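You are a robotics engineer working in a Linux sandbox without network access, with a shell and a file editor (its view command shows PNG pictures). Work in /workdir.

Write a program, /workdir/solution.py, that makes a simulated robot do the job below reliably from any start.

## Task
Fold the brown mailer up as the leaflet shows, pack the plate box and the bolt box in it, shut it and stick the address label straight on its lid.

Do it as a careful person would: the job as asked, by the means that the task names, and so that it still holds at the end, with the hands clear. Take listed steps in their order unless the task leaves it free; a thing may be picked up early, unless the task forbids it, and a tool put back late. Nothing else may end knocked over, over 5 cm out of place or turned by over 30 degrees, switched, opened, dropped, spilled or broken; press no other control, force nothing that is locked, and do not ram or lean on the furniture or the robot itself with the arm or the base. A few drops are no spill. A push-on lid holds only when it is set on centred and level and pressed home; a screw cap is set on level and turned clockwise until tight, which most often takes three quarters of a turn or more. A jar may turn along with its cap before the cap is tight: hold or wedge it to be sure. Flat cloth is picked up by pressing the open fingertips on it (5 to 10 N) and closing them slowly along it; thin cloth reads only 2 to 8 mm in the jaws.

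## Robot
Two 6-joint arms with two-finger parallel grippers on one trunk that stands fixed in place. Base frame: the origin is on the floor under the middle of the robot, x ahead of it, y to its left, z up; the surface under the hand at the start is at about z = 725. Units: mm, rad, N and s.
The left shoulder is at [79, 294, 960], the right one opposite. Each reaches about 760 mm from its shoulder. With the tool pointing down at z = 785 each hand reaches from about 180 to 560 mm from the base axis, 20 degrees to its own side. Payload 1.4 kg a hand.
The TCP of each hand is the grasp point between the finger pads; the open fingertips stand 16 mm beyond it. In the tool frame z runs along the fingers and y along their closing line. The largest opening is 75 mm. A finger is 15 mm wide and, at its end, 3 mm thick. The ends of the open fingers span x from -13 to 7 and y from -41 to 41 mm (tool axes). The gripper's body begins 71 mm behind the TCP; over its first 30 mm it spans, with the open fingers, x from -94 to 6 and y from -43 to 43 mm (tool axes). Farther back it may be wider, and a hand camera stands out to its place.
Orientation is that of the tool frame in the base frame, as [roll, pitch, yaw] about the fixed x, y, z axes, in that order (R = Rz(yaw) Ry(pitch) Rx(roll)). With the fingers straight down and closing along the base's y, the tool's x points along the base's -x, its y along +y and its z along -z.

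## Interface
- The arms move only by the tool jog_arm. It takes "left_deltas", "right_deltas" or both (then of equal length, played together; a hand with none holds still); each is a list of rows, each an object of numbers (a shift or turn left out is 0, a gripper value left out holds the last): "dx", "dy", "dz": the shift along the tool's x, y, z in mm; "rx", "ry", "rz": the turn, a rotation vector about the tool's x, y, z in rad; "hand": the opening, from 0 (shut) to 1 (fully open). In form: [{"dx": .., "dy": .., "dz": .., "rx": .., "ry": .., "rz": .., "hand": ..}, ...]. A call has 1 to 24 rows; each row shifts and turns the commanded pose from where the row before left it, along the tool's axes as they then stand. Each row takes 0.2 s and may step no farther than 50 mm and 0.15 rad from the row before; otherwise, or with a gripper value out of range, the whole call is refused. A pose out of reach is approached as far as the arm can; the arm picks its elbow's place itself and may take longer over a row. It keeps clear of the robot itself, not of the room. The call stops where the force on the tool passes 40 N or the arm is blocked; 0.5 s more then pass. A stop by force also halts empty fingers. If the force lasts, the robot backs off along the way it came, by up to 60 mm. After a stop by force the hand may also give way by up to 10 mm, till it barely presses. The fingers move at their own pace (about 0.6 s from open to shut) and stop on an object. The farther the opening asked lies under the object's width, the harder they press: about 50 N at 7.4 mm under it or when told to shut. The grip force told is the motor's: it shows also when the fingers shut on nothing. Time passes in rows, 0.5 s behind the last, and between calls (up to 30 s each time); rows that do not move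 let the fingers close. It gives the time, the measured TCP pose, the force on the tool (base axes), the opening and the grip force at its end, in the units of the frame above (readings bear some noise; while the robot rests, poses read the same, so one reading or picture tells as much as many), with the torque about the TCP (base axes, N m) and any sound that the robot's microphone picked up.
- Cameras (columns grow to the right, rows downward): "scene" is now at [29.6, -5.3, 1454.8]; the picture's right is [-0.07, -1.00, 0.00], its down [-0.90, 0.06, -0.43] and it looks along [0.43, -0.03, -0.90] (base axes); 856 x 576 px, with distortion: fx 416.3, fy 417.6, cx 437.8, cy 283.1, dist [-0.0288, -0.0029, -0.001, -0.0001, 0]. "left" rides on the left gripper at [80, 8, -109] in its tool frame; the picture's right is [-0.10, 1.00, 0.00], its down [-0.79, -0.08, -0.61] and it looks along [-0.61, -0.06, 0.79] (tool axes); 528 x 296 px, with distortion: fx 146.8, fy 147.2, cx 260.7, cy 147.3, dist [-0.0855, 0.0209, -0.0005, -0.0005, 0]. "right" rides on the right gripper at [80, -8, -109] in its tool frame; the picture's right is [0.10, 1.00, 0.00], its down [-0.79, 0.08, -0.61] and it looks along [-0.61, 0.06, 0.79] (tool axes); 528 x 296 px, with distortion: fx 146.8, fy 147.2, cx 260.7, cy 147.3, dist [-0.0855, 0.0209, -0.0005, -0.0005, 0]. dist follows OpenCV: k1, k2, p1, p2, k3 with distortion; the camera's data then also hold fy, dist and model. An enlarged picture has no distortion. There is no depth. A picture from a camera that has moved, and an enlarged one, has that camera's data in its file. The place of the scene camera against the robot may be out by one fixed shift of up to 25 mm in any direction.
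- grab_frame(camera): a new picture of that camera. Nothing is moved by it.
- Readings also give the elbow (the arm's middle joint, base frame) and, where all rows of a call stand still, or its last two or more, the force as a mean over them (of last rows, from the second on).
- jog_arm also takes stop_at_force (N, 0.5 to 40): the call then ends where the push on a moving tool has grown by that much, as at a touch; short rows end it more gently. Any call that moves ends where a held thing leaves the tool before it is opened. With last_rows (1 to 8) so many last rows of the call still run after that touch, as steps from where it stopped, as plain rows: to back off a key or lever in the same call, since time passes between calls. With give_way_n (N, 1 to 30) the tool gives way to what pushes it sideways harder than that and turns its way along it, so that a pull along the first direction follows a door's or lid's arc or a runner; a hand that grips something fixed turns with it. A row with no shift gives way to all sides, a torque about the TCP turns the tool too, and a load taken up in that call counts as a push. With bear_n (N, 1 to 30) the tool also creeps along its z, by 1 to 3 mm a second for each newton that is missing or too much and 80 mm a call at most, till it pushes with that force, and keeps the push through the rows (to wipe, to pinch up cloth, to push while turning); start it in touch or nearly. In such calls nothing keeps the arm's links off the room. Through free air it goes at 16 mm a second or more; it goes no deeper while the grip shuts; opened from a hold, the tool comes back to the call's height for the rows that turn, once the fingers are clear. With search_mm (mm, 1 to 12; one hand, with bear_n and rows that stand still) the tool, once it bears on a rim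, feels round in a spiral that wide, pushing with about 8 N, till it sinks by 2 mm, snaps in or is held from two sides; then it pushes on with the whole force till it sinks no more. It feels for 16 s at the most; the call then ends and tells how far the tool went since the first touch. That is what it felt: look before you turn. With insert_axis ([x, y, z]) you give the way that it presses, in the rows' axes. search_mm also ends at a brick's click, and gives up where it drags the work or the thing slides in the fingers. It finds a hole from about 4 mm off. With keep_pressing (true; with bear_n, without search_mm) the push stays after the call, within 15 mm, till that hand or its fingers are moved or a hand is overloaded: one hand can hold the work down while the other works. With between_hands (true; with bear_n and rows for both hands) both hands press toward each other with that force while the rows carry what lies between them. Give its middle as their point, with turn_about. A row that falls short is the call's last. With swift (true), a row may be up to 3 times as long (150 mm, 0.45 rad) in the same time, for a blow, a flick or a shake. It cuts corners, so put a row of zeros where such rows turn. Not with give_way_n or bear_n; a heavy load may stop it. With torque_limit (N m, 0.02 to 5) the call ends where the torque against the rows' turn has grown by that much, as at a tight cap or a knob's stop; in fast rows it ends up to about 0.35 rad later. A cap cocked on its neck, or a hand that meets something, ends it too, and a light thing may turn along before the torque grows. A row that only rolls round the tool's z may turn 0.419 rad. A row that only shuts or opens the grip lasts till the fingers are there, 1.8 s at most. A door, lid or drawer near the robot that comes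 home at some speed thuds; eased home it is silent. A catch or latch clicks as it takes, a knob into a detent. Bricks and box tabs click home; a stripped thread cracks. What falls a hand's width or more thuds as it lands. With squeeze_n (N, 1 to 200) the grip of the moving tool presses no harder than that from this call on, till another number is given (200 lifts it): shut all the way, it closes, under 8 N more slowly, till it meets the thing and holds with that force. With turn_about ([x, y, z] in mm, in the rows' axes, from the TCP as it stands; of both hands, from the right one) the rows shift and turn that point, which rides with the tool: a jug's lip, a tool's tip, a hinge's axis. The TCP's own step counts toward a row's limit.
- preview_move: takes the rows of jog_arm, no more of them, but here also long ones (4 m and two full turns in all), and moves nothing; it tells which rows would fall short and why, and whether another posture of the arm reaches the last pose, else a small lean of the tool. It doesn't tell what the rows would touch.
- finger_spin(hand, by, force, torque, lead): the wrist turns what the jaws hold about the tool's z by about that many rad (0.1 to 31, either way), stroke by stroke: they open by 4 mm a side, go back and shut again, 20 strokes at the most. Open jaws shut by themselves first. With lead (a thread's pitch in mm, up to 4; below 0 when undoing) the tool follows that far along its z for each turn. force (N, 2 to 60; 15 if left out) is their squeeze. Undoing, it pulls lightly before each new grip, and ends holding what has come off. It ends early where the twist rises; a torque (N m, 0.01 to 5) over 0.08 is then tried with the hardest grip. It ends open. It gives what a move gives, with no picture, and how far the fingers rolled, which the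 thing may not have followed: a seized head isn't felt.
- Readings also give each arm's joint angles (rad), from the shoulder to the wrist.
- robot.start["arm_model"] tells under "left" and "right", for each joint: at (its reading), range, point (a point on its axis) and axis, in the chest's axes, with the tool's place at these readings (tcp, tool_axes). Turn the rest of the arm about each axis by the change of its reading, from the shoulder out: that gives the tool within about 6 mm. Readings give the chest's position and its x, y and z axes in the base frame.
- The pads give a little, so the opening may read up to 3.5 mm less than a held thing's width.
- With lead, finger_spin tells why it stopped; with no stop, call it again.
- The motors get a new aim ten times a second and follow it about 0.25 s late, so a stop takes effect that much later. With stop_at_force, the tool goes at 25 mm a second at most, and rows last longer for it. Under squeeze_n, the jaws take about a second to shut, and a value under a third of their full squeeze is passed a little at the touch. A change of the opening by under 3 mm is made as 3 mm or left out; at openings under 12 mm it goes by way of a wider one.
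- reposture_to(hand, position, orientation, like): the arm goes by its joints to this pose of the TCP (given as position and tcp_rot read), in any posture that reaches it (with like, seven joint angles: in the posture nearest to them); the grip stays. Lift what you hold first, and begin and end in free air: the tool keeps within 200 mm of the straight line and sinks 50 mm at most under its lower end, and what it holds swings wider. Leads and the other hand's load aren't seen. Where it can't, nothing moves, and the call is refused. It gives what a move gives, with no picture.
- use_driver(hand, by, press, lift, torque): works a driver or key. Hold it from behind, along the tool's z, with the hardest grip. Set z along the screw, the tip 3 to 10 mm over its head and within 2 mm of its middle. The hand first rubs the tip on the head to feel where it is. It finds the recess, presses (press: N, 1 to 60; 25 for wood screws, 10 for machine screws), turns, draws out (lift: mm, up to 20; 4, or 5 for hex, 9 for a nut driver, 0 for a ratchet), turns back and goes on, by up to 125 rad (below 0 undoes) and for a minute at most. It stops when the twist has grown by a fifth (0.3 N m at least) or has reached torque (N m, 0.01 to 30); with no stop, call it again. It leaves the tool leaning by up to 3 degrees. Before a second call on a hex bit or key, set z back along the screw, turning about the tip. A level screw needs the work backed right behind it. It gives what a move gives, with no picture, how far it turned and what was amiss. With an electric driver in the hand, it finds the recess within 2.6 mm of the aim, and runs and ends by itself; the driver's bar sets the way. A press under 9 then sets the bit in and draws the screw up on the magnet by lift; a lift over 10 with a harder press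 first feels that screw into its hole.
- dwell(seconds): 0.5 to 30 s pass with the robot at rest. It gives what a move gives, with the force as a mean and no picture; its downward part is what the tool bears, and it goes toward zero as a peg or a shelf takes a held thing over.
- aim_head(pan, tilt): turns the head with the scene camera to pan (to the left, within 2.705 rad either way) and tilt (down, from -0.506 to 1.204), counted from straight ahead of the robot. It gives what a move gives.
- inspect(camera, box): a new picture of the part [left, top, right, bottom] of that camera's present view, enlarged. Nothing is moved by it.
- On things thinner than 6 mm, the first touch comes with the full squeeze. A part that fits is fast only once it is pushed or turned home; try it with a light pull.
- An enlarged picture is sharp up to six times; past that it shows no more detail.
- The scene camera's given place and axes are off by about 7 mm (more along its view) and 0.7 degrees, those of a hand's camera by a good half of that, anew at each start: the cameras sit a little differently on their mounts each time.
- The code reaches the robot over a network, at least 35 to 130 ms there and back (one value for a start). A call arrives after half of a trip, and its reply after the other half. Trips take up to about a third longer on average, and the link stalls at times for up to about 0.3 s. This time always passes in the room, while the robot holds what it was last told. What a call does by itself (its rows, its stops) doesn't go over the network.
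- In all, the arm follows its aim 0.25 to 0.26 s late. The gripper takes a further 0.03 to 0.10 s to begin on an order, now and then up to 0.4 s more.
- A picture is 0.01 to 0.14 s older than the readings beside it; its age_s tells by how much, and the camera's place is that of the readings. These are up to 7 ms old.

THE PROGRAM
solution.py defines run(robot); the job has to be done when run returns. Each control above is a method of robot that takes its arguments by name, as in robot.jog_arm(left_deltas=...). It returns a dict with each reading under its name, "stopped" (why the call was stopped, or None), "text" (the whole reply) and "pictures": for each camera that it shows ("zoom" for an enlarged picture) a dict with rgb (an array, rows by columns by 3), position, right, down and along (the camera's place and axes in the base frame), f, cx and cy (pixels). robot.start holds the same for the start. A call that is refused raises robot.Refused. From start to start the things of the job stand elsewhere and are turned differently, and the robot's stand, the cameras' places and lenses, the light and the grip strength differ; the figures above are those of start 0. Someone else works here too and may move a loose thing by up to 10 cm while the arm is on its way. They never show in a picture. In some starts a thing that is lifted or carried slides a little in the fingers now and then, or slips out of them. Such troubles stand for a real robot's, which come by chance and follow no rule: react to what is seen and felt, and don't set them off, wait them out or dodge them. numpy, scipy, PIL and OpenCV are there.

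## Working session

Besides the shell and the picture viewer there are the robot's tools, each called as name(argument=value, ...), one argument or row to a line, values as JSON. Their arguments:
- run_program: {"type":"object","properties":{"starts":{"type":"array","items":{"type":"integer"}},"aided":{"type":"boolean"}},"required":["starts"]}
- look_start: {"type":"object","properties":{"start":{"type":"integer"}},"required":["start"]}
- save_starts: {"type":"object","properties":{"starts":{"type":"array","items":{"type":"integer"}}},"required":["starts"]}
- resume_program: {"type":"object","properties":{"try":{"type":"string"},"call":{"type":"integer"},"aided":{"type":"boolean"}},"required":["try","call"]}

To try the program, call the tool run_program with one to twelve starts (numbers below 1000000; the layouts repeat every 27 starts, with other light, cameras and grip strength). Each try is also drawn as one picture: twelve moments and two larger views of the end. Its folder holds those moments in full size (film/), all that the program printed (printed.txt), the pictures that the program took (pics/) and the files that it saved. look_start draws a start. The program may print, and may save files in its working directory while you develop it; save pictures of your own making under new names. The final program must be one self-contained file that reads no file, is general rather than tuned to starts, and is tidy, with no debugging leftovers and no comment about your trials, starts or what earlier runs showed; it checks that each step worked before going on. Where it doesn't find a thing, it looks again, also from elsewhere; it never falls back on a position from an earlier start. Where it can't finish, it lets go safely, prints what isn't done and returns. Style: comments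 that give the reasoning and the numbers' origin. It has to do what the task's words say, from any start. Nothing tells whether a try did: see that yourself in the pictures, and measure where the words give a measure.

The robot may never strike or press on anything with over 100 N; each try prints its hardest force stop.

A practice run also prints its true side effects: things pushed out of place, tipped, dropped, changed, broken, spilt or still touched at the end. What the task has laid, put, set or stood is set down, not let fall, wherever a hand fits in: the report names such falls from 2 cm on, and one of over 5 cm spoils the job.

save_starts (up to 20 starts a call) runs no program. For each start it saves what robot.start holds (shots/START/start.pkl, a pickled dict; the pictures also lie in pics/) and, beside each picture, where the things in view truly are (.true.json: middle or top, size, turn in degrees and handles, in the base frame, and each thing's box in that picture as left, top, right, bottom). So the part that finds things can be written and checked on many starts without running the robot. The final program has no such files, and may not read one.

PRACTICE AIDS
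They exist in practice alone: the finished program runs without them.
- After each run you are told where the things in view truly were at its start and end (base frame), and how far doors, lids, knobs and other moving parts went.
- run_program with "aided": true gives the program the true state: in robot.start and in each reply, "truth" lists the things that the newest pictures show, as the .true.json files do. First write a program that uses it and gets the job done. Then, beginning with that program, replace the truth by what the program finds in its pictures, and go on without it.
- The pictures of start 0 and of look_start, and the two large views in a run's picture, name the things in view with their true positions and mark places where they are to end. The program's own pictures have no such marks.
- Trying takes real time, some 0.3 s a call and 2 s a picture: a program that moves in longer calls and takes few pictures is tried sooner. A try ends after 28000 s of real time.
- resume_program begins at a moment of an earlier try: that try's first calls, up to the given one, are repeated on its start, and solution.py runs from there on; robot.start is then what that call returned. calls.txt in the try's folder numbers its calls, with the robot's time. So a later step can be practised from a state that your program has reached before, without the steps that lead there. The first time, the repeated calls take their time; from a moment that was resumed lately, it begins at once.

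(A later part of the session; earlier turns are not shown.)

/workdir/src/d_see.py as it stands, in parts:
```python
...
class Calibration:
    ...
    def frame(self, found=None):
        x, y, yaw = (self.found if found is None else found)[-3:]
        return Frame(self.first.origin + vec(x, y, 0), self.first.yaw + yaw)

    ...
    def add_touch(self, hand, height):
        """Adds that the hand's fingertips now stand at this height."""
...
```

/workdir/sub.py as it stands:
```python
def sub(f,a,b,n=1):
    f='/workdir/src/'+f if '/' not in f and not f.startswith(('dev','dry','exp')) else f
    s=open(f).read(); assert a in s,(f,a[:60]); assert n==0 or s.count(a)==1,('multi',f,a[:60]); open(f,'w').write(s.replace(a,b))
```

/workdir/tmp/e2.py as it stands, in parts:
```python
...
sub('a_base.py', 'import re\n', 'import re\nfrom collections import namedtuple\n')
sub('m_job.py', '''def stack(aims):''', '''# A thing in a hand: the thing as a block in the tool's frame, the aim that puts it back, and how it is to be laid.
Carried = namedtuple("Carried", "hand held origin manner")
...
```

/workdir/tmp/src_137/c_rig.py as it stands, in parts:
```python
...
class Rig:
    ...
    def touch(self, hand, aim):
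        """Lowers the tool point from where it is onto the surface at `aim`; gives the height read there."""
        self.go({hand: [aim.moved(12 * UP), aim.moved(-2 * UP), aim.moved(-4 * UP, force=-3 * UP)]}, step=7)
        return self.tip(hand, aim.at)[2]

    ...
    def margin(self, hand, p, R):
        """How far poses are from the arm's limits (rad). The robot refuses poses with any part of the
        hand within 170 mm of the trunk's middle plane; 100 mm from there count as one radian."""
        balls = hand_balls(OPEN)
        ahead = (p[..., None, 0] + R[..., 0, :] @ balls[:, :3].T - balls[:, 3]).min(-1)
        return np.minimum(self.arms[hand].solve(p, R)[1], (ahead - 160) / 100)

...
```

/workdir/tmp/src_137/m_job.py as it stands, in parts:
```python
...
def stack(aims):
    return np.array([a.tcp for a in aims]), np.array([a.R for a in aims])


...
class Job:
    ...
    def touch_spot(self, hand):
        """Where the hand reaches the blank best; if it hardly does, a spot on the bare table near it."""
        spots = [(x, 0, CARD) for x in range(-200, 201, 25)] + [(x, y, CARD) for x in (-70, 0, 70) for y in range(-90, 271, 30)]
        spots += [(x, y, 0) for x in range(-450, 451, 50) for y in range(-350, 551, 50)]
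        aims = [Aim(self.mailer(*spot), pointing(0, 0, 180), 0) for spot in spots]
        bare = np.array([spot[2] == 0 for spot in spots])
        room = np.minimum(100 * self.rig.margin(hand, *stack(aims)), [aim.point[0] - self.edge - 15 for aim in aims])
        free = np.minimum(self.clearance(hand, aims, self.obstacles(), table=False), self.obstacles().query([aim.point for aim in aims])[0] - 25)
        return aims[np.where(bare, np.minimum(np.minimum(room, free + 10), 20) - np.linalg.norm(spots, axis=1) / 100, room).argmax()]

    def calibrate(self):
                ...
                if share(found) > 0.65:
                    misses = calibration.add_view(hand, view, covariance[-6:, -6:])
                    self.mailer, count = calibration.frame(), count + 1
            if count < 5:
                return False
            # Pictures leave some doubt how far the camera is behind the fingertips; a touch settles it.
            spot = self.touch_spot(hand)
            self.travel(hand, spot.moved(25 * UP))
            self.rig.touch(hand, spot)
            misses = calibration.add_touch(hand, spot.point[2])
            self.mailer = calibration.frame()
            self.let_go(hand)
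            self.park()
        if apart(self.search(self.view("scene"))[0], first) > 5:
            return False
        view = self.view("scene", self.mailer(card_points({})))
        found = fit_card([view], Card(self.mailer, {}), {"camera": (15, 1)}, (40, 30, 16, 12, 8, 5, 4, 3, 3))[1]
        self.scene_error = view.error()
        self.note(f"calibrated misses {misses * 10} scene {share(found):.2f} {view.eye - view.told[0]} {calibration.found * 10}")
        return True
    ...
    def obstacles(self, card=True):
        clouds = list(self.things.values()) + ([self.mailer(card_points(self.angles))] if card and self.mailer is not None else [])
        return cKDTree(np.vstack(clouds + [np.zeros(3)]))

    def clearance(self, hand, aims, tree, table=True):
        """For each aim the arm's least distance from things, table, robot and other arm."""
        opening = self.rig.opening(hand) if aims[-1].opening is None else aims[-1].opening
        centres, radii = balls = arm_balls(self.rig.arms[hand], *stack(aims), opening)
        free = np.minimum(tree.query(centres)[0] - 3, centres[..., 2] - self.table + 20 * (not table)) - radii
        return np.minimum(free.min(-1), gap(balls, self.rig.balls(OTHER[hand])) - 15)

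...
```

```bash
cd /workdir && grep -n "calibrated" runs/137_start65/verbose.txt | head -2; sed -n 1,62p runs/137_start65/verbose.txt | grep -v "travel [lr]" | cut -c1-170; for d in runs/137_* runs/128_* runs/126_*; do echo $d $(grep calibrated $d/verbose.txt | sed -E 's/.*scene/scene/'); done
```

```text
52: calibrated misses [31 13 23 18 23 60 28 39 7 27 20 27 34 30 29 23 26] scene 0.95 [-3 2 -15] [ -8 -6 10 33 -2 0 75 -38 -19 -28 41 27 -1 -3 -2 -2 3 -6 2 -1 -29 -65 -17 -103 10 -2 -132 -0 -2 -0 -22 123 5]
 search 0.83 [401 106 725] -75
 sight plate box scene [465 456 735] 20.5 local [-322 152 10] -84.4
 sight bolt box scene [618 383 735] -86.9 local [-212 281 10] -11.8
 sight label scene [549 -124 800] -113.8 local [261 85 75] -38.7
14s travel:1571 l e[-1 0 2] F[-2 -1 -1] w0/41 | M[406 119 726]-75
20s travel:1571 l e[-0 -0 -2] F[1 -0 0] w0/40 
24s travel:1571 l e[1 0 2] F[-1 -3 -1] w0/40 
30s travel:1571 l e[-0 -0 -3] F[0 1 0] w0/40 
34s travel:1571 l e[-1 0 1] F[0 -3 1] w0/40 
39s travel:1571 l e[1 0 1] F[0 2 -0] w0/40 
45s travel:1571 l e[-1 1 2] F[-1 0 0] w0/40 
51s travel:1571 l e[0 -0 3] F[-2 -3 -0] w0/40 
56s travel:1571 l e[1 0 -1] F[0 -1 -0] w0/41 
58s calibrate:1496 l e[1 1 3] F[0 0 6] w0/41 
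59s let_go:1638 l e[-1 -3 -2] F[0 -1 -1] w0/40 
62s travel:1571 l e[-0 1 0] F[-0 0 -0] w0/40 
67s travel:1571 r e[0 0 0] F[1 -3 -1] w0/36 
72s travel:1571 r e[2 1 -4] F[-2 1 -0] w0/35 
77s travel:1571 r e[-2 2 -2] F[-0 -0 0] w0/36 
82s travel:1571 r e[0 0 1] F[1 -1 -0] w0/36 
87s travel:1571 r e[0 -0 -3] F[0 0 -0] w0/36 
91s travel:1571 r e[-0 1 1] F[-1 3 0] w0/36 
96s travel:1571 r e[1 -1 -3] F[-1 2 -1] w0/36 
100s travel:1571 r e[-0 -1 1] F[1 0 -1] w0/36 
105s travel:1571 r e[-2 -0 2] F[0 -3 1] w0/36 
107s calibrate:1496 r e[-2 3 12] F[-1 -1 4] w0/35 
109s let_go:1638 r e[-1 -3 -7] F[-0 2 -2] w0/36 
113s travel:1571 r e[1 2 -1] F[-0 1 0] w0/36 
 search 0.84 [400 106 725] -75
 calibrated misses [31 13 23 18 23 60 28 39 7 27 20 27 34 30 29 23 26] scene 0.95 [-3 2 -15] [ -8 -6 10 33 -2 0 75 -38 -19 -28 41 27 -1 -3 -2 -2 3 -6 2 -1 -29 -65 -17 -10
 look share 0.95 moved [-0 -0] 0.0
 true/seen | err [-8 -1] 0.3
 sight plate box scene [444 459 735] 21.2 local [-316 134 10] -84.2
 sight bolt box scene [594 388 734] -86.6 local [-208 260 9] -11.9
 sight label scene [529 -108 800] -113.1 local [253 66 75] -38.5
== 113s left side come off the
 arrange from [398 118] -75 worth [ -9 -305 -180 -320] to [400 127] -85 worth 26
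 route cost 8 space 13
 slide 4 of 4 left 25 [-86 -40] [ 0 0 -10] right 25 [199 -37] [ 0 0 -10]
runs/137_start54 scene 0.90 [-13 5 -15] [ 2 -2 7 -26 15 -24 -46 -22 16 -97 -8 50 6 1 1 -6 -1 6 10 -7 -21 89 16 2 -65 4 70 3 2 -0 -98 12 3]
runs/137_start57
runs/137_start58 scene 0.92 [-1 14 -3] [ 2 -2 6 -26 23 27 -45 -20 32 -26 3 34 -1 -1 -0 -1 -5 5 -1 -0 21 27 -8 -39 14 -23 -11 3 -2 1 41 64 -2]
runs/137_start64 scene 0.92 [-2 7 -18] [ 3 -1 3 34 28 2 65 -56 -20 -16 8 -37 1 -0 -0 2 -2 8 -12 -2 -2 -57 -31 21 19 54 3 2 -2 -2 -19 194 -2]
runs/137_start65 scene 0.95 [-3 2 -15] [ -8 -6 10 33 -2 0 75 -38 -19 -28 41 27 -1 -3 -2 -2 3 -6 2 -1 -29 -65 -17 -103 10 -2 -132 -0 -2 -0 -22 123 5]
runs/137_start66 scene 0.92 [-2 -3 -18] [-2 -4 7 3 4 -1 -30 7 -12 61 16 -55 -3 1 -1 -4 3 -0 20 -16 -13 30 9 3 -67 14 47 -3 1 -1 0 -35 -2]
runs/137_start69 scene 0.92 [ 2 -6 -13] [-3 -4 7 2 11 -19 -20 -24 1 4 14 62 3 -4 -0 -3 1 10 -0 -2 19 -4 8 13 -19 50 50 1 -3 -2 55 36 2]
runs/137_start70 scene 0.93 [ 7 3 -11] [-7 -2 7 23 4 -18 48 -18 1 -78 -23 81 2 -1 1 -1 -1 5 -16 -12 -7 -64 -8 -8 1 21 -3 1 -2 -1 35 59 4]
runs/137_start71 scene 0.92 [13 -4 -11] [ 3 4 5 -26 8 -2 -34 -10 55 89 27 -57 -0 1 -1 -2 -1 5 -15 20 -18 -46 31 14 18 -4 -30 0 1 -0 178 -47 5]
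runs/137_start72 scene 0.74 [-5 -5 1] [ 0 4 2 -21 -1 46 -42 41 40 -25 -32 8 -2 -7 1 -6 -5 14 3 -1 -25 82 18 -4 -6 -29 34 1 -2 1 -90 -133 0]
runs/137_start76 scene 0.92 [-4 1 -4] [ 9 -1 6 -15 30 17 -88 2 20 24 6 -16 -4 -1 -1 3 0 7 35 23 17 90 3 -17 -16 -20 -20 -3 -2 1 -4 -12 -6]
runs/137_start78 scene 0.92 [-4 6 -7] [ 5 -0 -1 -4 -7 -1 -117 -18 1 11 2 -36 -0 -3 -0 -9 -8 11 63 4 -32 118 -10 -69 -59 15 101 -1 -2 -1 -1 63 -7]
runs/128_start13 scene 0.92 [-7 -1 -16] [-4 -1 3 37 10 21 131 -1 -14 34 31 -26 -3 -3 -1 7 -1 -2 -22 13 -17 -98 1 7 30 26 16 -2 -6 -1 -74 -0 4]
runs/128_start2 scene 0.92 [11 -1 -17] [ -2 -7 11 -6 6 25 37 5 -3 22 27 45 -3 -4 -1 -6 2 2 -37 -3 37 -107 -10 8 27 22 -1 1 -4 -1 155 11 7]
runs/128_start21 scene 0.92 [-10 -2 -10] [ 4 -3 2 -18 -6 -15 -75 35 5 -24 -3 31 4 -3 0 -2 -2 15 26 6 35 105 0 10 7 24 -26 1 2 -0 -67 -80 -7]
runs/128_start25 scene 0.92 [11 -3 6] [ -7 1 3 18 -14 35 77 20 9 -19 -12 -11 -1 -7 -0 -2 1 4 -34 5 15 -120 -5 33 2 12 -19 -3 3 -0 96 -32 4]
runs/128_start28 scene 0.93 [4 -5 -9] [-1 -2 3 20 -9 -21 63 2 -9 31 -1 -51 -3 -5 0 3 2 -2 -11 20 -24 -90 7 6 91 18 -36 -5 -2 -2 60 -20 1]
runs/128_start35 scene 0.92 [ 2 -15 -16] [ 1 -3 8 -19 -12 26 -17 32 27 22 4 -25 2 -6 -0 -5 -2 5 3 4 -3 8 -7 -19 4 32 19 -4 3 -1 20 -57 5]
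runs/128_start36 scene 0.88 [15 1 -17] [-2 5 -2 -44 -9 50 -92 28 46 7 -10 -9 -3 -2 -0 -10 4 2 -16 -12 -9 24 -19 40 13 -6 -45 -0 -1 0 155 -21 -6]
runs/128_start41 scene 0.92 [ 1 -1 -17] [-4 -1 1 19 2 3 56 -17 -11 -14 -5 -1 -4 1 0 -3 7 6 -20 -2 -10 -64 -8 55 55 8 -37 -2 1 -0 17 54 6]
runs/128_start46 scene 0.91 [-7 -1 -12] [-2 4 0 45 7 21 36 41 -8 -6 17 31 -2 -2 -1 4 -1 1 17 -8 23 -19 -29 -11 49 16 15 0 -4 -1 -39 -28 -2]
runs/128_start47 scene 0.92 [ 5 -1 -27] [ -2 -2 7 37 -12 18 91 10 -21 42 -8 32 -5 -3 0 4 -2 6 -21 25 -12 -143 -13 19 -20 30 25 2 -1 -1 116 7 1]
runs/128_start53 scene 0.86 [ 8 -5 -19] [-3 2 5 -2 17 -41 23 -15 29 23 39 -12 3 -4 -1 2 4 -5 -35 -16 -40 -77 24 13 -24 51 97 0 -4 -2 122 -19 6]
runs/128_start6 scene 0.92 [-7 4 -17] [-2 7 -5 34 11 -68 51 -66 -9 59 -25 -5 2 -3 2 -0 1 7 6 24 -21 -24 53 22 18 -9 -1 -4 -2 0 -61 28 3]
runs/126_start12 scene 0.91 [-5 10 -23] [-1 -2 10 -3 4 -3 -44 -19 16 93 -0 -60 -7 2 0 -5 -2 9 16 -17 -14 29 -18 7 -62 12 17 1 -1 -0 33 82 -3]
runs/126_start13
runs/126_start18 scene 0.73 [-12 -4 -7] [ 2 4 2 -20 -1 47 -26 35 40 -58 -18 79 -1 0 0 -5 2 10 0 -2 -21 65 -7 32 -12 -11 26 -3 -6 0 -88 -63 2]
runs/126_start2 scene 0.92 [10 -2 -17] [-5 -7 11 -7 6 25 15 -7 -2 21 28 44 -3 -4 -1 -4 -11 7 -33 -3 38 -80 -2 -80 40 26 -15 -1 -5 -1 146 20 9]
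runs/126_start21 scene 0.92 [-10 -2 -10] [ 4 -4 4 -18 -5 -15 -67 39 6 -21 -6 32 4 -4 0 -2 1 9 28 5 34 98 -6 3 2 24 -27 -1 2 -1 -70 -75 -7]
runs/126_start23 scene 0.76 [-5 -1 -21] [ -6 -0 4 29 -4 -47 109 -29 4 -48 -36 -6 -2 -2 2 -5 4 -1 -9 -17 -2 -62 -37 17 28 26 -3 -1 2 -1 -106 149 3]
runs/126_start25 scene 0.92 [11 -2 6] [ -7 1 2 19 -14 34 74 24 8 -17 -11 -12 -1 -7 -0 -0 5 -3 -28 4 14 -116 -14 28 1 10 -26 -4 2 -0 93 -23 5]
runs/126_start3 scene 0.76 [ 1 9 -19] [ 5 -2 8 -29 16 2 -50 -16 14 -8 -30 -4 1 1 1 -5 3 1 1 1 7 15 -19 28 22 -2 -62 2 1 0 78 80 3]
runs/126_start4 scene 0.91 [7 9 -6] [ 2 -1 2 -22 22 28 -66 -11 30 -2 -12 -10 -1 -1 0 -2 -3 5 -3 -0 18 7 -7 -26 17 18 -89 -5 0 -1 134 40 -2]
runs/126_start5 scene 0.92 [-13 -0 -20] [ 5 -1 3 -14 -9 0 -40 3 16 24 27 -50 -1 -2 -1 1 -2 3 37 34 -6 56 12 -18 -5 23 -33 -2 -0 -1 -37 -34 -7]
runs/126_start6 scene 0.91 [-7 4 -17] [-2 7 -4 33 11 -68 51 -67 -8 59 -28 -4 1 -3 2 0 -1 6 8 25 -21 -23 53 4 12 -2 1 -2 -1 -0 -61 31 2]
runs/126_start7 scene 0.92 [-6 -8 -22] [ -4 -2 6 23 1 -31 2 7 2 -26 11 -39 -2 -1 -0 5 -1 7 20 27 -17 -7 62 -7 45 -0 -19 -2 4 -0 12 -154 -6]
```

```bash
cd /workdir && for d in runs/137_* runs/128_* runs/126_* runs/125_*; do echo $(basename $d) $(grep " calibrate:" $d/verbose.txt | sed -E 's/.*calibrate:[0-9]+ ([lr]) e\[[^ ]+ [^ ]+ ([^]]+)\] F\[[^ ]+ [^ ]+ ([^]]+)\].*/\1 \2 F\3/') "| draw" $(grep " draw:" $d/verbose.txt | python3 -c "
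import sys,re,numpy as np
z={'l':[],'r':[]}
for l in sys.stdin:
    m=re.findall(r' ([lr]) e\[\S+ \S+ (\S+)\] F\[\S+ \S+ (\S+)\]',l)
    if len(m)==2:
        for h,e,f in m:
            if float(f)>6: z[h].append(float(e))
print(*[f'{h} {np.median(v):.0f}' for h,v in z.items() if v])"); done
```

```text
137_start54 l 4 F6 r 1 F3 | draw l -1 r -2
137_start57 | draw
137_start58 l 4 F7 r 3 F5 | draw l 0 r -1
137_start64 l 1 F4 r 2 F4 | draw l -3 r -1
137_start65 l 3 F6 r 12 F4 | draw l -3 r -9
137_start66 l 5 F5 r 2 F4 | draw l -2 r -2
137_start69 l 3 F5 r 4 F5 | draw l -1 r -2
137_start70 l 3 F6 r 3 F4 | draw l -2 r -2
137_start71 l 4 F5 r 3 F4 | draw l -1 r -1
137_start72 l 1 F3 r 1 F3 | draw l -1 r -4
137_start76 l 3 F5 r 0 F3 | draw l -3 r -3
137_start78 l 3 F4 r 2 F5 | draw l -1 r -2
128_start13 l 2 F5 r 5 F5 | draw l -2 r -1
128_start2 l 3 F5 r 6 F6 | draw l -0 r -3
128_start21 l 3 F5 r 2 F5 | draw l 0 r -2
128_start25 l 3 F5 r 2 F2 | draw l -1 r -1
128_start28 l 3 F5 r 3 F5 | draw l -1 r -1
128_start35 l 3 F5 r 3 F6 | draw l -1 r -2
128_start36 l 3 F4 r 2 F4 | draw l -1 r -2
128_start41 l 2 F5 r 2 F4 | draw l -2 r -2
128_start46 l 3 F5 r 2 F7 | draw l -3 r -1
128_start47 l 3 F5 r 3 F3 | draw l -2 r -1
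128_start53 l 2 F4 r 1 F5 | draw l -1 r -1
128_start6 l 0 F4 r 5 F4 | draw l -1 r -3
126_start12 l 4 F6 r 3 F6 | draw l -2 r -2
126_start13 l 3 F6 l 3 F6 l 3 F5 | draw
126_start18 l 2 F8 r 3 F5 | draw l -1 r -3
126_start2 l 4 F5 r 4 F5 | draw l 1 r -4
126_start21 l 3 F6 l 3 F5 r 5 F5 | draw l 0 r -4
126_start23 l 3 F6 r 3 F4 | draw l -2 r -1
126_start25 l 3 F7 r 2 F3 | draw l -1 r -0
126_start3 l 3 F4 r 4 F7 | draw l -1 r -2
126_start4 l 5 F8 r 1 F4 | draw l 0 r -2
126_start5 l 3 F4 r 2 F3 | draw l -1 r -2
126_start6 l 0 F4 r 3 F3 | draw l -4 r -3
126_start7 l 3 F5 r 2 F4 | draw l 0 r -3
125_start1 l 3 F5 r 2 F4 | draw l 0 r -2
125_start13 l 3 F3 | draw
125_start14 l 3 F4 r 2 F4 | draw l -1 r -4
125_start2 l 5 F6 r 3 F5 | draw l -1 r -3
125_start20 l 3 F5 r 4 F6 | draw l -2 r 0
125_start22 l 4 F5 r 3 F4 | draw l -1 r -2
125_start25 l 3 F6 r 2 F3 | draw l 0 r -2
125_start26 l 2 F6 r 3 F3 | draw l -1 r -1
125_start3 l 2 F4 r 4 F5 | draw l -1 r -2
125_start4 l 6 F7 r 2 F5 | draw l -1 r -3
125_start6 l -0 F6 r 3 F5 | draw l -2 r -4
125_start8 l 3 F6 r 4 F4 | draw l -2 r -3
```

```bash
cd /workdir && PYTHONPATH=. python3 - <<'EOF'
from sub import sub
sub('m_job.py', '''        room = np.minimum(100 * self.rig.margin(hand, *stack(aims)), [aim.point[0] - self.edge - 15 for aim in aims])
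        free = np.minimum(self.clearance(hand, aims, self.obstacles(), table=False), self.obstacles().query([aim.point for aim in aims])[0] - 25)
        return aims[np.where(bare, np.minimum(np.minimum(room, free + 10), 20) - np.linalg.norm(spots, axis=1) / 100, room).argmax()]
''', '''        room = np.min([100 * self.rig.margin(hand, *stack(aims)), [aim.point[0] - self.edge - 15 for aim in aims],
                       2 * self.clearance(hand, aims, self.obstacles(card=False), table=False) - 20], 0)
        off_card = self.obstacles().query([aim.point for aim in aims])[0] - 15
        return aims[np.where(bare, np.minimum(np.minimum(room, off_card), 20) - np.linalg.norm(spots, axis=1) / 100, room).argmax()]
''')
sub('m_job.py', '''            self.rig.touch(hand, spot)
            misses = calibration.add_touch(hand, spot.point[2])
            self.mailer = calibration.frame()
''', '''            # They are right to 4 mm, so a hand that stops higher up has met something else.
            if self.rig.touch(hand, spot) < spot.point[2] + 5:
                misses = calibration.add_touch(hand, spot.point[2])
                self.mailer = calibration.frame()
''')
EOF
cat src/p_pack.py; sed -n 150,260p devlayer.py; cat whole.py
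```

```text
    # ------------------------------------------------------------ packing

    def remember(self, name, block):
        """Notes where a thing is. What lies in or on the mailer is in nothing's way."""
        self.blocks[name] = block
        self.things.pop(name, None)
        if not self.contains(block):
            self.things[name] = block.points()
            if name == "label":
                self.things["feeder"] = Block(block(0, FEEDER_BEHIND, -FEEDER[2] / 2), block.R, FEEDER).points()

    def contains(self, block):
        return (np.abs(self.mailer.local(block.centre)[:2]) < (100, 60)).all()

    def sight(self, names, camera="scene"):
        """Looks for the named things. Gives those that the camera does not show."""
        missing, card = [], Card(self.mailer, self.angles)
        view = self.view(camera, hidden_by=card) if names else None
        for name in names:
            block = locate_thing(view, name, self.table + FEEDER[2] * (name == "label"))
            if block is None:
                missing.append(name)
                continue
            if self.contains(block):
                # There it lies on the mailer's floor or lid, and so elsewhere on the same line of sight.
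                z = self.table + (LABEL_SPOT[2] if name == "label" else CARD + block.size[2] / 2)
                block = Block(view.on_level(view.project(block.centre), z)[0], block.R, block.size)
            if camera == "scene":
                block = fit_block(self.view(camera, block.points(), card), name, block, (5, 5, 0, 0, 0, 3), (6, 4, 3, 2, 2))[0]
            if name not in self.blocks or np.linalg.norm(block.centre - self.blocks[name].centre) > 4:
                self.note(f"sight {name} {camera} {block.centre} {block.yaw:.1f} local {self.mailer.local(block.centre)} {wrap(2 * (block.yaw - self.mailer.yaw)) / 2:.1f}")
            self.remember(name, block)
        return missing

    def survey(self, names):
        """Finds the named things, moving the arms out of the camera's way as need be."""
        for aside in (400, 120, 560):
            for hand in {"right" if name == "label" else "left" for name in names} - {self.holding}:
                self.travel(hand, self.home(hand, aside))
            names = self.sight(names)
            if not names:
                return
        for name in names:
            if name not in self.blocks or not self.peep(name):
                raise GiveUp(f"the {name} is not to be seen")

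    def peep(self, name):
        """Looks with a hand's camera round where a thing was last seen; the standing lid may hide it."""
        hand = "right" if name == "label" else "left"
        if hand == self.holding:
            self.release()
        tree, upright = self.obstacles(), ATTITUDES[ATTITUDES[:, 2, 2] < -0.85]
        for shift in ((0, 0), (60, 0), (-60, 0), (0, 80), (0, -80)):
            aims = [Aim(self.blocks[name].centre + vec(*shift, height), R, OPEN) for R in upright for height in (90, 140)]
            room = np.minimum(self.clearance(hand, aims, tree), 200 * self.rig.margin(hand, *stack(aims)))
            if room.max() > 15:
                self.travel(hand, aims[np.argmax(np.minimum(room, 30) - [30 * aim.R[2, 2] for aim in aims])])
                self.rig.wait(0.5)
                if not self.sight([name], hand):
                    return True
        return False

    def shove(self, name, shifts):
        """Draws a box along by a fingertip on its top, by the first of the `shifts` for which the arm has room."""
        block, cloud = self.blocks[name], self.things.pop(name, None)
        tree, top, best = self.obstacles(), block(0, 0, block.size[2] / 2), (-np.inf,)
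        fingers = [Aim(top, R, 0, at=fingertip(R, UP, -2)) for R in ATTITUDES[ATTITUDES[:, 2, 2] < -0.6]]
        for shift in shifts:
            steps = np.linspace(0, 1, int(np.linalg.norm(shift) / 25) + 2)[:, None] * shift
            stages = [[aim.moved(step) for aim in fingers] for step in (45 * UP, *steps, shift + 30 * UP)]
            room = np.min([np.minimum(100 * self.rig.margin("left", *stack(aims)), self.clearance("left", aims, tree) + 8) for aims in stages], 0)
            choice = np.argmax(np.minimum(room, 20) - [15 * aim.R[2, 2] for aim in fingers])
            best = max(best, (room[choice], [fingers[choice].moved(step) for step in steps]), key=lambda option: option[0])
            if best[0] > 12:
                break
        aims = best[1]
        self.note(f"shove {name} {aims[-1].point - top} room {best[0]:.0f}")
        if cloud is not None:
            self.things[name] = cloud
        self.travel("left", aims[0].moved(45 * UP))
        self.draw({"left": aims})
        self.remember(name, Block(block.centre + aims[-1].point - top, block.R, block.size))

    def fetch(self, name):
        """Draws a box that cannot be gripped where it lies to a free place, about 400 mm from the arm's foot."""
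        cloud, centre = self.things.pop(name), self.blocks[name].centre
        tree, self.things[name] = self.obstacles(), cloud

        def worth(shift):
            free = [min(tree.query(cloud[::3] + part * shift)[0].min(), 60) for part in (0.1, 0.3, 0.5, 0.7, 1)]
            off = abs(np.linalg.norm((centre + shift - self.rig.arms["left"].foot)[:2]) - 400)
            return 10 * min(*free, 15) + 2 * free[-1] - off - 5 * max(self.edge + 15 - cloud[:, 0].min() - shift[0], 0)
        shifts = [length * vec(cos(a), sin(a), 0) for length in (50, 90, 130) for a in range(0, 360, 20)]
        self.shove(name, sorted(shifts, key=worth, reverse=True)[:5])
        self.park()
        self.review()

    def choose_grip(self, name):
        """The left hand's grip (an aim in the box's own axes) and the box's turn in the mailer that leave
        most room, and the room that the grip has on the table."""
        block, best, cloud = self.blocks[name], (-np.inf,), self.things.pop(name)
        tree, way = self.obstacles(), lowering(name)
        for lean, end, along in itertools.product(range(-40, 41, 10), (0, 180), (-20, -10, 0, 10, 20)):
            grip = box_grip(name, lean, end, along)
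            picks = [grip.placed(block).moved(up * UP) for up in (0, 60)]
            room = min(self.clearance("left", picks, tree, table=False).min(), 100 * self.reach("left", picks))
            for flip in (0, 180):
                puts = [grip.placed(Block(place.centre, place.R @ yawed(flip), place.size)).moved(0, block.size[1] + 4) for place in way]
                rooms = room, self.room("left", puts, LID), 4 * self.room("left", puts, PANELS) + 20
                score = sum(min(r, 25) + 4 * min(r - 10, 0) for r in rooms) - 0.2 * abs(along) - 0.15 * abs(lean)
                if score > best[0]:
                    best = score, grip, yawed(flip), room, rooms, (lean, end, along, flip)
        self.note("grip", name, best[5], np.array(best[4]))
        self.things[name] = cloud
        return best[1:4]

    def take_up(self, hand, held, origin, manner):
        self.carried = Carried(hand, held, origin, manner)
        self.rig.arms[hand].load = np.array([(*p, 5) for p in held.points(20)])

    def unload(self):
        self.rig.arms[self.carried.hand].load, self.carried = np.zeros((0, 4)), None

    def put_back(self):
        hand, _, origin, _ = self.carried
        self.travel(hand, origin.moved(30 * UP, 0))
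        self.rig.go({hand: origin.moved(0, 0)}, step=8)
        self.unload()
        self.rig.open(hand, origin.opening)
        self.let_go(hand, 50)

    def pick(self, name):
        """Makes room for the box in the mailer's place, then grips and lifts it."""
        rig, fetched, way = self.rig, 0, lowering(name)
        for _ in range(6):
            self.arrange(*[{"left": [box_grip(name, lean, end, 0).placed(place) for place in way[::2]]} for lean in (-20, 0, 20) for end in (0, 180)])
            self.release()
            self.look()
            self.survey([name])
            if self.contains(self.blocks[name]):
                raise Blocked(f"the {name} is in the mailer")
            block, (grip, flip, room) = self.blocks[name], self.choose_grip(name)
            if room < 8 - 4 * fetched:
                self.fetch(name)
                fetched += 1
                continue
            self.travel("left", grip.placed(block).moved(50 * UP))
            mend = rig.settle("left", grip.placed(block).moved(50 * UP))
            view = self.view("left")
            seen, matched, _ = fit_block(view, name, block, (8, 8, 0, 0, 0, 4))
            self.note(f"hover {(seen.centre - block.centre) * 10} {seen.yaw - block.yaw:.1f} share {matched:.2f}")
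            self.seen_block(view, seen)
            # Otherwise it has been moved since the scene camera saw it.
            if matched > 0.7:
                break
            self.park()
        else:
            raise Blocked(f"the {name} cannot be gripped")
        origin = mend(grip.placed(seen))
        rig.go({"left": [origin.moved(20 * UP), origin]}, step=10)
        rig.go({"left": [origin.moved(0, 0)] * 6}, squeeze_n=20)
        self.trace("gripped", "left")
        p, R = rig.pose("left")
        self.take_up("left", Block((seen.centre - p) @ R * (1, 0, 1), grip.R.T, seen.size), origin, flip)
        self.check_grip()
        del self.things[name]
        rig.go({"left": origin.moved(30 * UP, 0)}, step=10)

    def check_grip(self):
        # The pads give, so the opening reads up to 3.5 mm less than the box's width (task sheet).
        if abs(self.rig.opening("left") - self.carried.held.size[1] + 1) > 5:
            self.unload()
            raise Blocked("the box is not between the fingers")

    def putting(self, name, held):
        """The aims that lower the carried box into the mailer, if it lies in the hand as `held`."""
        return [Aim(place.centre, place.R @ self.carried.manner @ held.R.T, 0, at=held.centre) for place in lowering(name)]

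    def put_in(self, name):
        rig, held = self.rig, self.carried.held
        self.check_grip()
        self.approach("left", self.putting(name, held)[0].moved(15 * UP))
        self.check_grip()
        # It may have slid and turned between the fingers.
        p, R = rig.pose("left")
        view = self.view("left")
        seen, matched, _ = fit_block(view, name, Block(p + R @ held.centre, R @ held.R, held.size), (12, 1, 4, 1, 6, 1), (20, 12, 8, 5, 3, 2, 2))
        self.note(f"held {held.centre * 10} {(seen.centre - p) @ R * 10} {np.degrees(rotvec(held.R.T @ R.T @ seen.R))} share {matched:.2f}")
        self.seen_block(view, seen)
        if matched > 0.7:
            held = Block((held.centre + ((seen.centre - p) @ R - held.centre) * 0.8) * (1, 0, 1), R.T @ seen.R, held.size)
        aims = [aim.placed(self.mailer) for aim in self.putting(name, held)]
        mend = rig.settle("left", aims[1])
        rig.go({"left": [mend(aim) for aim in aims[2:]]}, step=5)
        self.check_grip()
        self.trace(f"down {self.mailer.local(rig.tip('left', held.centre))}", "left")
        self.unload()
        self.packed.add(name)
        rig.open("left", held.size[1] + 6)
        last = rig.aims["left"]
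        rig.go({"left": [last.moved(25 * last.R @ held.R[:, 2]), mend(aims[0]).moved(0, last.opening)]}, step=10)

    def pack(self, name):
        if self.carried:
            self.check_grip()
            # After a stop it is still in the hand. The mailer may have been moved to where that has no room.
            aims = [aim.placed(self.mailer) for aim in self.putting(name, self.carried.held)]
            if min(100 * self.reach("left", aims), self.clearance("left", aims, self.obstacles(card=False)).min() + 10) < 5:
                self.put_back()
        elif self.contains(self.blocks[name]):
            self.hold_wall("right")
            self.shove(name, [(self.mailer(lowering(name)[-1].centre * (1, 1.2, 0)) - self.blocks[name].centre) * (1 - UP)])
            self.packed.add(name)
            return
        if not self.carried:
            self.pick(name)
        self.put_in(name)

    def stowed(self, name):
        """Whether the box lies in the mailer, clear of where wings, tuck and second box have to go."""
        if self.carried or self.sight([name]) or self.dry:
            # The walls may hide it; then it counts that it was let go inside.
            return name in self.packed and not self.carried
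        points = self.mailer.local(self.blocks[name].points())
        return np.abs(points[:, 0]).max() < 94 and points[:, 1].max() < 66 and points[:, 1].min() > (5 if name == "plate box" else -54)

    def seen_block(self, view, block):
        pass
    log(f"== {job.rig.reading['time_s']:.0f}s {job.what}{' RETRY' * bool(count)}")
    if not count and not job.dry: mark(job, re.sub(' ', '_', job.what), quiet=True)
Job.begun = begun
SHOW = [1]; LAST = [[]]
Job.shown = shown
_look = Job.look
Job.look = lambda s, *a, **k: 1.0 if s.dry else _look(s, *a, **k)
def true_things(job):
    m, a = job.mailer, dict(job.angles); job.mailer = None; true_look(job, False)
    if m is not None: job.mailer, job.angles = m, a
def tr(job, tag, hand='left', cam=True):
    r = job.rig.reading
    tag = f"{tag} w{r[hand + '_gripper_width']:.0f} F{job.mailer.R.T @ job.rig.force(hand)}"
    if cam: job.snap(tag, cam=hand, box=[170, 90, 360, 218])
    else: job.snap(tag)

TRACE = [1]
Job.trace = lambda job, tag, hand: tr(job, tag, hand, TRACE[0] == 2) if TRACE[0] else None
if Job.dry:
    _pose = Rig.pose
    Rig.pose = lambda s, h: (s.aims[h].tcp, s.aims[h].R) if hasattr(s, 'aims') else _pose(s, h)
def home(job): job.park()
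def guarded(f):
    def run(robot):
        if Job.dry: return f(robot)
        t0 = time.time()
        try: f(robot)
        except Exception as e:
            import traceback
            log('CRASH', repr(e)[:200], *[f'{t.name}:{t.lineno}' for t in traceback.extract_tb(e.__traceback__)][1:])
            try: JOB.snap('crash')
            except Exception: pass
        log(f'END real {time.time() - t0:.0f}s cpu {time.process_time():.0f}s sim {JOB.rig.reading["time_s"]:.0f}s calls {JOB.robot.n}')
    return run

def seen_block(job, view, block):
    if not SHOW[0] or job.dry: return
    im = np.ascontiguousarray(view.rgb.astype('uint8')); k = 960 / im.shape[1]; im = cv2.resize(im, None, fx=k, fy=k, interpolation=cv2.INTER_CUBIC)
    for p in block.rim(view)[1]: cv2.circle(im, tuple(np.round(((p + .5) * k - .5) * 8).astype(int)), 12, (255, 0, 0), -1, cv2.LINE_AA, 3)
    addstrip(im, 'block')
Job.seen_block = seen_block
if Job.dry:
    fit_block = lambda view, name, block, *a: (block, 1.0, 1.0)
    def dry_sight(job, names, camera='scene'):
        for n in names:
            t = TRUTH['address label' if n == 'label' else n]
            if n not in job.blocks: job.remember(n, Block(t['centre'], yawed(t['yaw']), SIZES[n]))
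            if n == 'label' and n not in job.things: job.remember(n, Block(job.mailer(LABEL_SPOT), job.mailer.R, SIZES[n]))
        return []
    Job.sight = dry_sight
    def dry_find(job):
        t = TRUTH['brown mailer']; job.mailer = Frame([*t['centre'][:2], 725.], t['yaw'])
    Job.find_mailer = dry_find
    Job.calibrate = lambda job: True
    _edge = locate_edge
    def locate_leaflet(view, z):
        e = _edge(view, z); f = TRUTH['address label']['centre']; y1 = np.clip(f[1] + 250, -150, 50)
        P = np.array([(e + 440, y, z + h) for y in np.arange(y1 - 420, y1, 10) for h in (0, 40, 80)] + [(x, y1, z + h) for x in np.arange(e + 440, 900, 10) for h in (0, 40, 80)])
        return P[cKDTree(JOB.mailer(card_points({}))).query(P)[0] > 25]

def truepose(job, hand):
    view = job.view(hand); eye, R0 = view.eye.copy(), view.R.copy()
    card, found, cov = fit_card([view], Card(job.mailer, job.angles), {"camera": (8, 3)}, (25, 16, 12, 8, 5, 4, 3, 3))
    Q = view.R @ R0.T; p, R = job.rig.pose(hand)
    return view.eye + Q @ (p - eye), Q @ R, share(found), view, card
@guarded
def run(robot):
    job = begin(robot); TRACE[0] = 0; WATCH[:] = ['plate box', 'bolt box', 'address label']
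    for step in (job.get_ready, job.fold_walls, lambda: job.fold_side('left'), lambda: job.fold_side('right'), job.pack_boxes, job.shut, job.label):
        job.persist(step)
    job.finish()
    job.snap('done')
```

```bash
cd /workdir && cat src/q_shut.py src/r_label.py
```

```text
    # ------------------------------------------------------------ shutting

    def fold_wing(self, hand):
        rig = self.rig
        self.arrange(WingFold(hand, self.angles).work)
        self.release()
        self.look()
        move = WingFold(hand, self.angles)
        grip = lambda *a: move.grip(*a).placed(self.mailer)
        self.stand(OTHER[hand], move.rest, 9)
        self.approach(hand, move.grip(move.first, 40, 55))
        mend = rig.settle(hand, grip(move.first, 40))
        rig.go({hand: [mend(grip(move.first))] * 3}, squeeze_n=200)
        self.trace("pinched", hand)
        rig.go({hand: [mend(grip(a)) for a in np.linspace(move.first, move.over, 20)]}, swing=0.14)
        rig.wait(5)
        self.trace("over", hand)
        rig.go({hand: [grip(a) for a in np.linspace(move.over, 88, 8)] + [grip(88, 36)] * 2 + [grip(88, 36, 55)]}, swing=0.14)
        self.angles[f"{hand} wing"] = 86
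        self.release()

    def fold_tuck(self):
        self.hold_wall("right")
        move = TuckFold(self.angles)
        self.travel("left", move.entry[0].placed(self.mailer))
        self.play("left", move.entry[1:], step=15)
        self.play("left", move.arc[:1] * 3, squeeze_n=200)
        self.trace("pinched", "left")
        self.play("left", move.arc, step=30, swing=0.09)
        self.rig.wait(7)
        self.trace("over", "left")
        self.play("left", move.forward, step=20)
        self.rig.wait(3)
        self.play("left", move.out, step=15)
        self.angles = {**self.angles, "lid": -2, "tuck": 68}

    def fold_lid(self):
        self.hold_wall("right")
        move = LidFold(dict(self.angles))
        self.travel("left", move.entry.placed(self.mailer))
        self.play("left", move.bend, step=10)
        self.angles.update({"lid": 10, "tuck": move.BENT})
        self.trace("bent", "left")
        self.release()
        self.track("left", move.carry, 3, step=12)
        self.trace("carried", "left")
        self.play("left", move.roll, swing=0.08)
        self.trace("rolled", "left")
        self.track("left", move.press, step=8)
        self.play("left", [move.pressing(90, 90, 62, force) for force in (8, 8, 14, 14)])
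        self.rig.wait(5)
        self.trace(f"pressed {self.mailer.local(self.rig.tip('left', self.rig.aims['left'].at))}", "left")
        self.angles.update({"lid": 90, "tuck": 90})
        self.let_go("left", 110)

    def trace(self, tag, hand):
        pass

    # ------------------------------------------------------------ labelling

    def label_grips(self):
        """The right hand's best grips on the label where it lies."""
        feeder, options = Frame(self.blocks["label"].centre, self.blocks["label"].yaw), []
        tree = cKDTree(np.vstack([cloud for name, cloud in self.things.items() if name != "label"]))
        # Leaning farther towards their slanted edge, the fingers would stand on the lid before the label lies.
        for corner, lean, flip in itertools.product((1, -1), range(-15, 46, 15), (0, 180)):
            lean = -lean if flip else lean
            grip = LabelGrip(corner, lean, flip)
            aims = [a.placed(feeder) for a in (*grip.hooking(), *grip.peeling())]
            room = min(100 * self.reach("right", aims), self.clearance("right", aims, tree).min() + 16)
            # A corner from which the label would not peel comes last.
            options.append((min(room, 15) - 0.05 * abs(lean - 20 * corner) - 6 * self.tried.count(corner), grip))
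        options.sort(key=lambda option: -option[0])
        self.note("label grips", *[f"{s:.0f}:{g.corner}/{g.lean}/{g.flip}" for s, g in options[:6]])
        return [grip for score, grip in options if score > options[0][0] - 5]

    def take_label(self, grip):
        rig, hand, block = self.rig, "right", self.blocks["label"]
        feeder = Frame(block.centre, block.yaw)
        hover, *hook = grip.hooking()
        self.travel(hand, hover.placed(feeder))
        mend = rig.settle(hand, hover.placed(feeder))
        view = self.view(hand)
        seen, matched, whole = fit_block(view, "label", block, (8, 8, 2, 0, 0, 4))
        self.note(f"hover {(seen.centre - block.centre) * 10} {seen.yaw - block.yaw:.1f} share {matched:.2f} {whole:.2f}")
        self.seen_block(view, seen)
        if matched < 0.7:
            raise Blocked("the label has been moved")
        feeder = Frame(seen.centre, seen.yaw)
        self.tried.append(grip.corner)
        rig.go({hand: [mend(a.placed(feeder)) for a in hook]}, step=5)
        self.trace("hooked", hand)
        rig.go({hand: [mend(grip.pinching(PEEL, w).placed(feeder)) for w in np.r_[np.linspace(hover.opening, 0, 8), 0, 0]]}, squeeze_n=200)
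        self.trace("pinched", hand)
        for aim in grip.peeling():
            rig.go({hand: mend(aim.placed(feeder))}, step=4)
            # A label that holds on keeps the soft arm back.
            self.note(f"peel lag {feeder.local(rig.tip(hand, aim.at)) - aim.point}")
            if np.linalg.norm(rig.tip(hand, aim.at) - feeder(aim.point)) > 22:
                rig.go({hand: [mend(grip.pinching(PEEL, w).placed(feeder)) for w in (0, 20, 20)]}, step=6)
                raise Blocked("the label does not peel")
        self.trace("peeled", hand)
        del self.things["label"]
        self.take_up(hand, grip.held(), grip.laying()[4].placed(feeder).moved(0, 20), grip)

    def dab(self, points, force, meanwhile=lambda: None):
        """Presses on each of the points (mailer frame) with a shut fingertip of the left hand. It draws
        towards the front as it does so: a push the other way lets the tuck jump out."""
        rig, tree, push = self.rig, self.obstacles(card=False), self.mailer.R @ vec(0, -2.5, -force)

        def room(aims):
            # The robot keeps the commanded poses apart, too.
            pressed = Aim(*rig.arms["left"].command(aims[0].moved(0, force=push)), 0, at=np.zeros(3))
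            aims = [aim.moved(up * UP) for aim in aims for up in (0, 50)] + [pressed]
            return min(100 * self.reach("left", aims), 30, self.clearance("left", aims, tree).min() + 10) - 30 * aims[0].R[2, 2]
        aims = max(([Aim(p, R, 0, at=fingertip(R, UP, -2)).placed(self.mailer) for p in points] for R in ATTITUDES if R[2, 2] < -0.85), key=room)
        self.note(f"dab room {room(aims):.0f} {aims[0].R[:, 2] * 10}")
        self.approach("left", aims[0].moved(35 * UP).placed(self.mailer.inverse()))
        mend = rig.settle("left", aims[0].moved(15 * UP))
        for aim in map(mend, aims):
            rig.go({"left": [aim.moved(12 * UP), aim, aim.moved(0, force=-6 * UP)] + [aim.moved(0, force=push)] * 3}, step=10)
            meanwhile()
            self.let_go("left", 12)
        self.let_go("left", 25)

    def overlook(self, block):
        """Puts the left hand's camera over the block's face, so tilted that it sees that just past the fingers."""
        rig, slants = self.rig, block.R[:, 2] @ ATTITUDES
        aims = [Aim(block(x, 15, 190), R, 0, at=rig.mounts["left"]) for x in (0, -25)
                for R in ATTITUDES[(np.abs(slants[:, :2] - (0.2, 0)) < (0.06, 0.5)).all(1) & (slants[:, 2] < 0)]]
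        room = np.minimum(self.clearance("left", aims, self.obstacles()), 100 * rig.margin("left", *stack(aims)))
        # The lens is sharpest in its middle.
        best = np.argmax(np.minimum(room, 25) - [20 * abs(block.R[:, 2] @ aim.R[:, 1]) for aim in aims])
        self.note(f"overlook {len(aims)} room {room[best]:.0f} slant {block.R[:, 2] @ aims[best].R * 10}")
        self.travel("left", aims[best])

    def lay_label(self, grip):
        rig, hand, hover = self.rig, "right", grip.laying()[0]
        self.approach(hand, hover.moved(LABEL_SPOT + 15 * UP))
        spot = Frame(self.mailer(LABEL_SPOT), self.mailer.yaw)
        mend = rig.settle(hand, hover.placed(spot))
        # The label sticks at the first touch, so it is set straight in the air, by its far part. It sags
        # there, which looks like a turn unless it is seen along the way that it will unbend.
        strip = Block(spot(0, 22, 30), spot.R @ turn(vec(-np.radians(SLOPE) / 2, 0, 0)), SIZES["label"] - vec(0, 44, 0))
        self.overlook(strip)
        for _ in range(4):
            rig.wait(0.5)
            view = self.view("left")
            found = fit_card([view], Card(self.mailer, self.angles), {"camera": (4, 1)}, (10, 8, 5, 4, 3))[1]
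            seen, _, whole = fit_block(view, "label on card", strip, (15, 15, 12, 15, 5, 8), (24, 20, 12, 8, 5, 3, 2, 2))
            shift, spin = (seen(0, -22, 0) - strip(0, -22, 0)) * (1 - UP), np.degrees(seen.R[:, 0] @ strip.R[:, 1])
            self.note(f"rests {shift @ spot.R * 10} {spin:.1f} z {seen.centre[2] - spot.origin[2]:.0f} share {whole:.2f} card {share(found):.2f}")
            self.seen_block(view, seen)
            self.trace("rests", hand)
            if whole < 0.25 and not self.sight(["label"]) and not self.contains(self.blocks["label"]):
                self.unload()
                raise Blocked("the label is not in the hand")
            if whole < 0.25 or abs(spin) < 1.2 and np.linalg.norm(shift) < 8:
                break
            spot = Frame(spot.origin - shift, spot.yaw - spin)
            mend = rig.settle(hand, hover.placed(spot))
        aims = [mend(aim.placed(spot)) for aim in grip.laying() + [grip.pinching(SLOPE, 20)]]
        self.unload()
        rig.go({hand: aims[1:5]}, step=4)
        self.holding = hand
        self.trace("laid", hand)

        def withdraw():
            self.trace("pinned", hand)
            rig.go({hand: [aims[-1]] * 3})
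            self.trace("open", hand)
            rig.go({hand: [aims[-1].moved(a.point - aims[4].point) for a in aims[5:-1]]}, step=5)
            self.holding = None
            self.trace("away", hand)
        # The glue holds on to the finger too, so the other hand pins the label to the lid meanwhile.
        self.dab([LABEL_SPOT + vec(10 * grip.corner, 18, 0)], 11, withdraw)

    def stick_label(self):
        # After a stop the label may still be in the hand.
        if not self.carried:
            grips = self.label_grips()
            grip = grips[self.arrange(*[grip.work for grip in grips])]
            self.note("grip", grip.corner, grip.lean, grip.flip)
            self.take_label(grip)
        self.lay_label(self.carried.manner)

    def labelled(self):
        if self.carried:
            return False
        self.survey(["label"])
        return self.contains(self.blocks["label"])
```

```bash
cd /workdir && X=' let_go| stand | draw |true/seen| look share' W=170 ./V 137_start69 '== 15[0-9][0-9]s label on' 16; echo ...; X=' let_go| stand | draw |true/seen| look share|peel lag|take_label|settle' W=170 ./V 137_start71 '== 1523s' 40; echo ...;  X=' let_go| stand | draw |true/seen| look share' W=170 ./V 137_start58 '== 1[78][0-9][0-9]s left wing' 40 | grep -v "^[0-9]"
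```

```text
== 1558s label on the lid
 label grips 14:1/15/180 14:-1/-15/0 14:-1/-15/180 14:1/0/180 14:-1/0/180 14:-1/0/0
 arrange from [410 24] -81 worth [ 5 -115 -113 -63 -98 -140 -105 -283 -80 -118 -131 -29 -226 -202 -279] to [455 47] -74 worth 26
 route cost 12 space 52
 BLOCKED arrange: the mailer is out of reach
 arrange from [410 24] -81 worth [ 6 -115 -113 -63 -98 -140 -105 -283 -80 -118 -131 -29 -226 -202 -280] to [455 47] -74 worth 26
 route cost 12 space 52
 BLOCKED arrange: the mailer is out of reach
 arrange from [410 24] -81 worth [ 6 -115 -113 -63 -98 -140 -105 -283 -80 -118 -131 -29 -226 -202 -280] to [455 47] -74 worth 26
 route cost 12 space 52
 BLOCKED arrange: the mailer is out of reach
 arrange from [410 24] -81 worth [ 6 -115 -113 -62 -97 -140 -105 -283 -80 -118 -131 -29 -226 -202 -280] to [455 47] -74 worth 26
 route cost 12 space 52
 BLOCKED arrange: the mailer is out of reach
 arrange from [410 24] -81 worth [ 6 -115 -113 -63 -98 -140 -105 -283 -80 -118 -131 -29 -226 -202 -279] to [455 47] -74 worth 26
 route cost 12 space 52
...
== 1523s label on the lid RETRY
 label grips 14:1/15/180 14:1/15/0 14:1/0/0 13:1/30/0 13:1/-15/0 12:1/0/180
 arranged [426 48] -76 worth [21 -26 -46 16 -32 8 14]
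 grip 1 15 180
 hover [-40 -24 -7] 0.0 share 0.98 0.95
 approach 0.85
 overlook 116 room 30 slant [2 -5 -8]
 rests [0 0 0] -0.0 z 30 share 0.00 card 0.73
1562 lay_label r e[3 -2 -0] F[1 1 0] w0/44 
 dab room 59 [ 1 -2 -10]
1570 dab l e[-6 -2 1] F[0 3 12] w0/44 r e[3 -1 -0] F[-0 -1 1] w0/44 
1572 withdraw r e[3 -3 -3] F[0 -1 -0] w20/0 
1575 withdraw r e[3 -0 -2] F[0 0 -2] w20/0 
== 1588s label on the lid RETRY
 label grips 8:1/15/180 8:1/15/0 8:-1/0/0 8:1/0/0 7:1/30/0 7:-1/15/0
 arranged [426 48] -76 worth [21 -26 -99 -46 16 -78 -33 8 14 -25 22]
 grip -1 45 0
 hover [-40 -7 0] 0.2 share 1.00 0.96
 approach 0.85
 overlook 116 room 30 slant [2 -5 -8]
 rests [0 0 0] 0.0 z 30 share 0.00 card 0.71
1628 lay_label r e[2 0 6] F[1 -2 3] w0/56 
 dab room 47 [-3 -3 -9]
1636 dab l e[-4 -0 0] F[0 2 12] w0/44 r e[2 0 6] F[0 -2 2] w0/55 
1638 withdraw r e[3 -1 0] F[1 -2 0] w20/0 
1641 withdraw r e[3 0 -1] F[0 -0 -2] w20/0 
 sight label scene [428 48 789] -75.4 local [1 1 64] 1.1
== 1654s label pressed on
 dab room 59 [ 1 -2 -10]
 approach 0.73
1665 dab l e[-3 -2 2] F[0 3 13] w0/44 
1670 dab l e[-4 -4 2] F[-0 1 12] w0/44 
1675 dab l e[-3 -4 2] F[-3 1 13] w0/45 
1681 dab l e[-2 -5 2] F[1 2 13] w0/44 
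1686 dab l e[-5 -4 1] F[-0 2 11] w0/44 
1691 dab l e[-4 -5 2] F[1 4 12] w0/44 
1697 dab l e[-2 -5 1] F[-0 1 12] w0/45 
1702 dab l e[-4 -4 1] F[0 2 12] w0/44 
1707 dab l e[-4 -4 1] F[-1 2 12] w0/45 
SNAP 26 1714s done: Lfe=90 Linner=91 Louter=90 Ltop=88 Lwing=89 Rfe=90 Rinner=92 Router=90 Rtop=87 Rwing=89 front=89 lid=91 tuck=89 | [425.0, 52.0, 726.0] yaw -76 tilt 0 
...
== 1880s left wing folded in
 arrange from [424 242] 301 worth [-237] to [415 207] -63 worth 26
 route cost 8 space 60
 approach 0.75
 arrange from [421 218] 299 worth [-68] to [415 207] -63 worth 26
 route cost 4 space 60
 arrange from [420 216] 299 worth [-53] to [415 207] -63 worth 26
 route cost 4 space 60
 arrange from [420 215] 299 worth [-48] to [415 207] -63 worth 26
 route cost 4 space 60
 arrange from [420 214] 299 worth [-43] to [415 207] -63 worth 26
 route cost 4 space 60
 arrange from [420 214] 298 worth [-37] to [415 207] -63 worth 26
 route cost 4 space 60
 arrange from [420 214] 298 worth [-31] to [415 207] -63 worth 26
 route cost 4 space 60
 arrange from [420 214] 298 worth [-29] to [415 207] -63 worth 26
 route cost 4 space 60
 arrange from [420 213] 298 worth [-27] to [415 207] -63 worth 26
 route cost 4 space 60
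```

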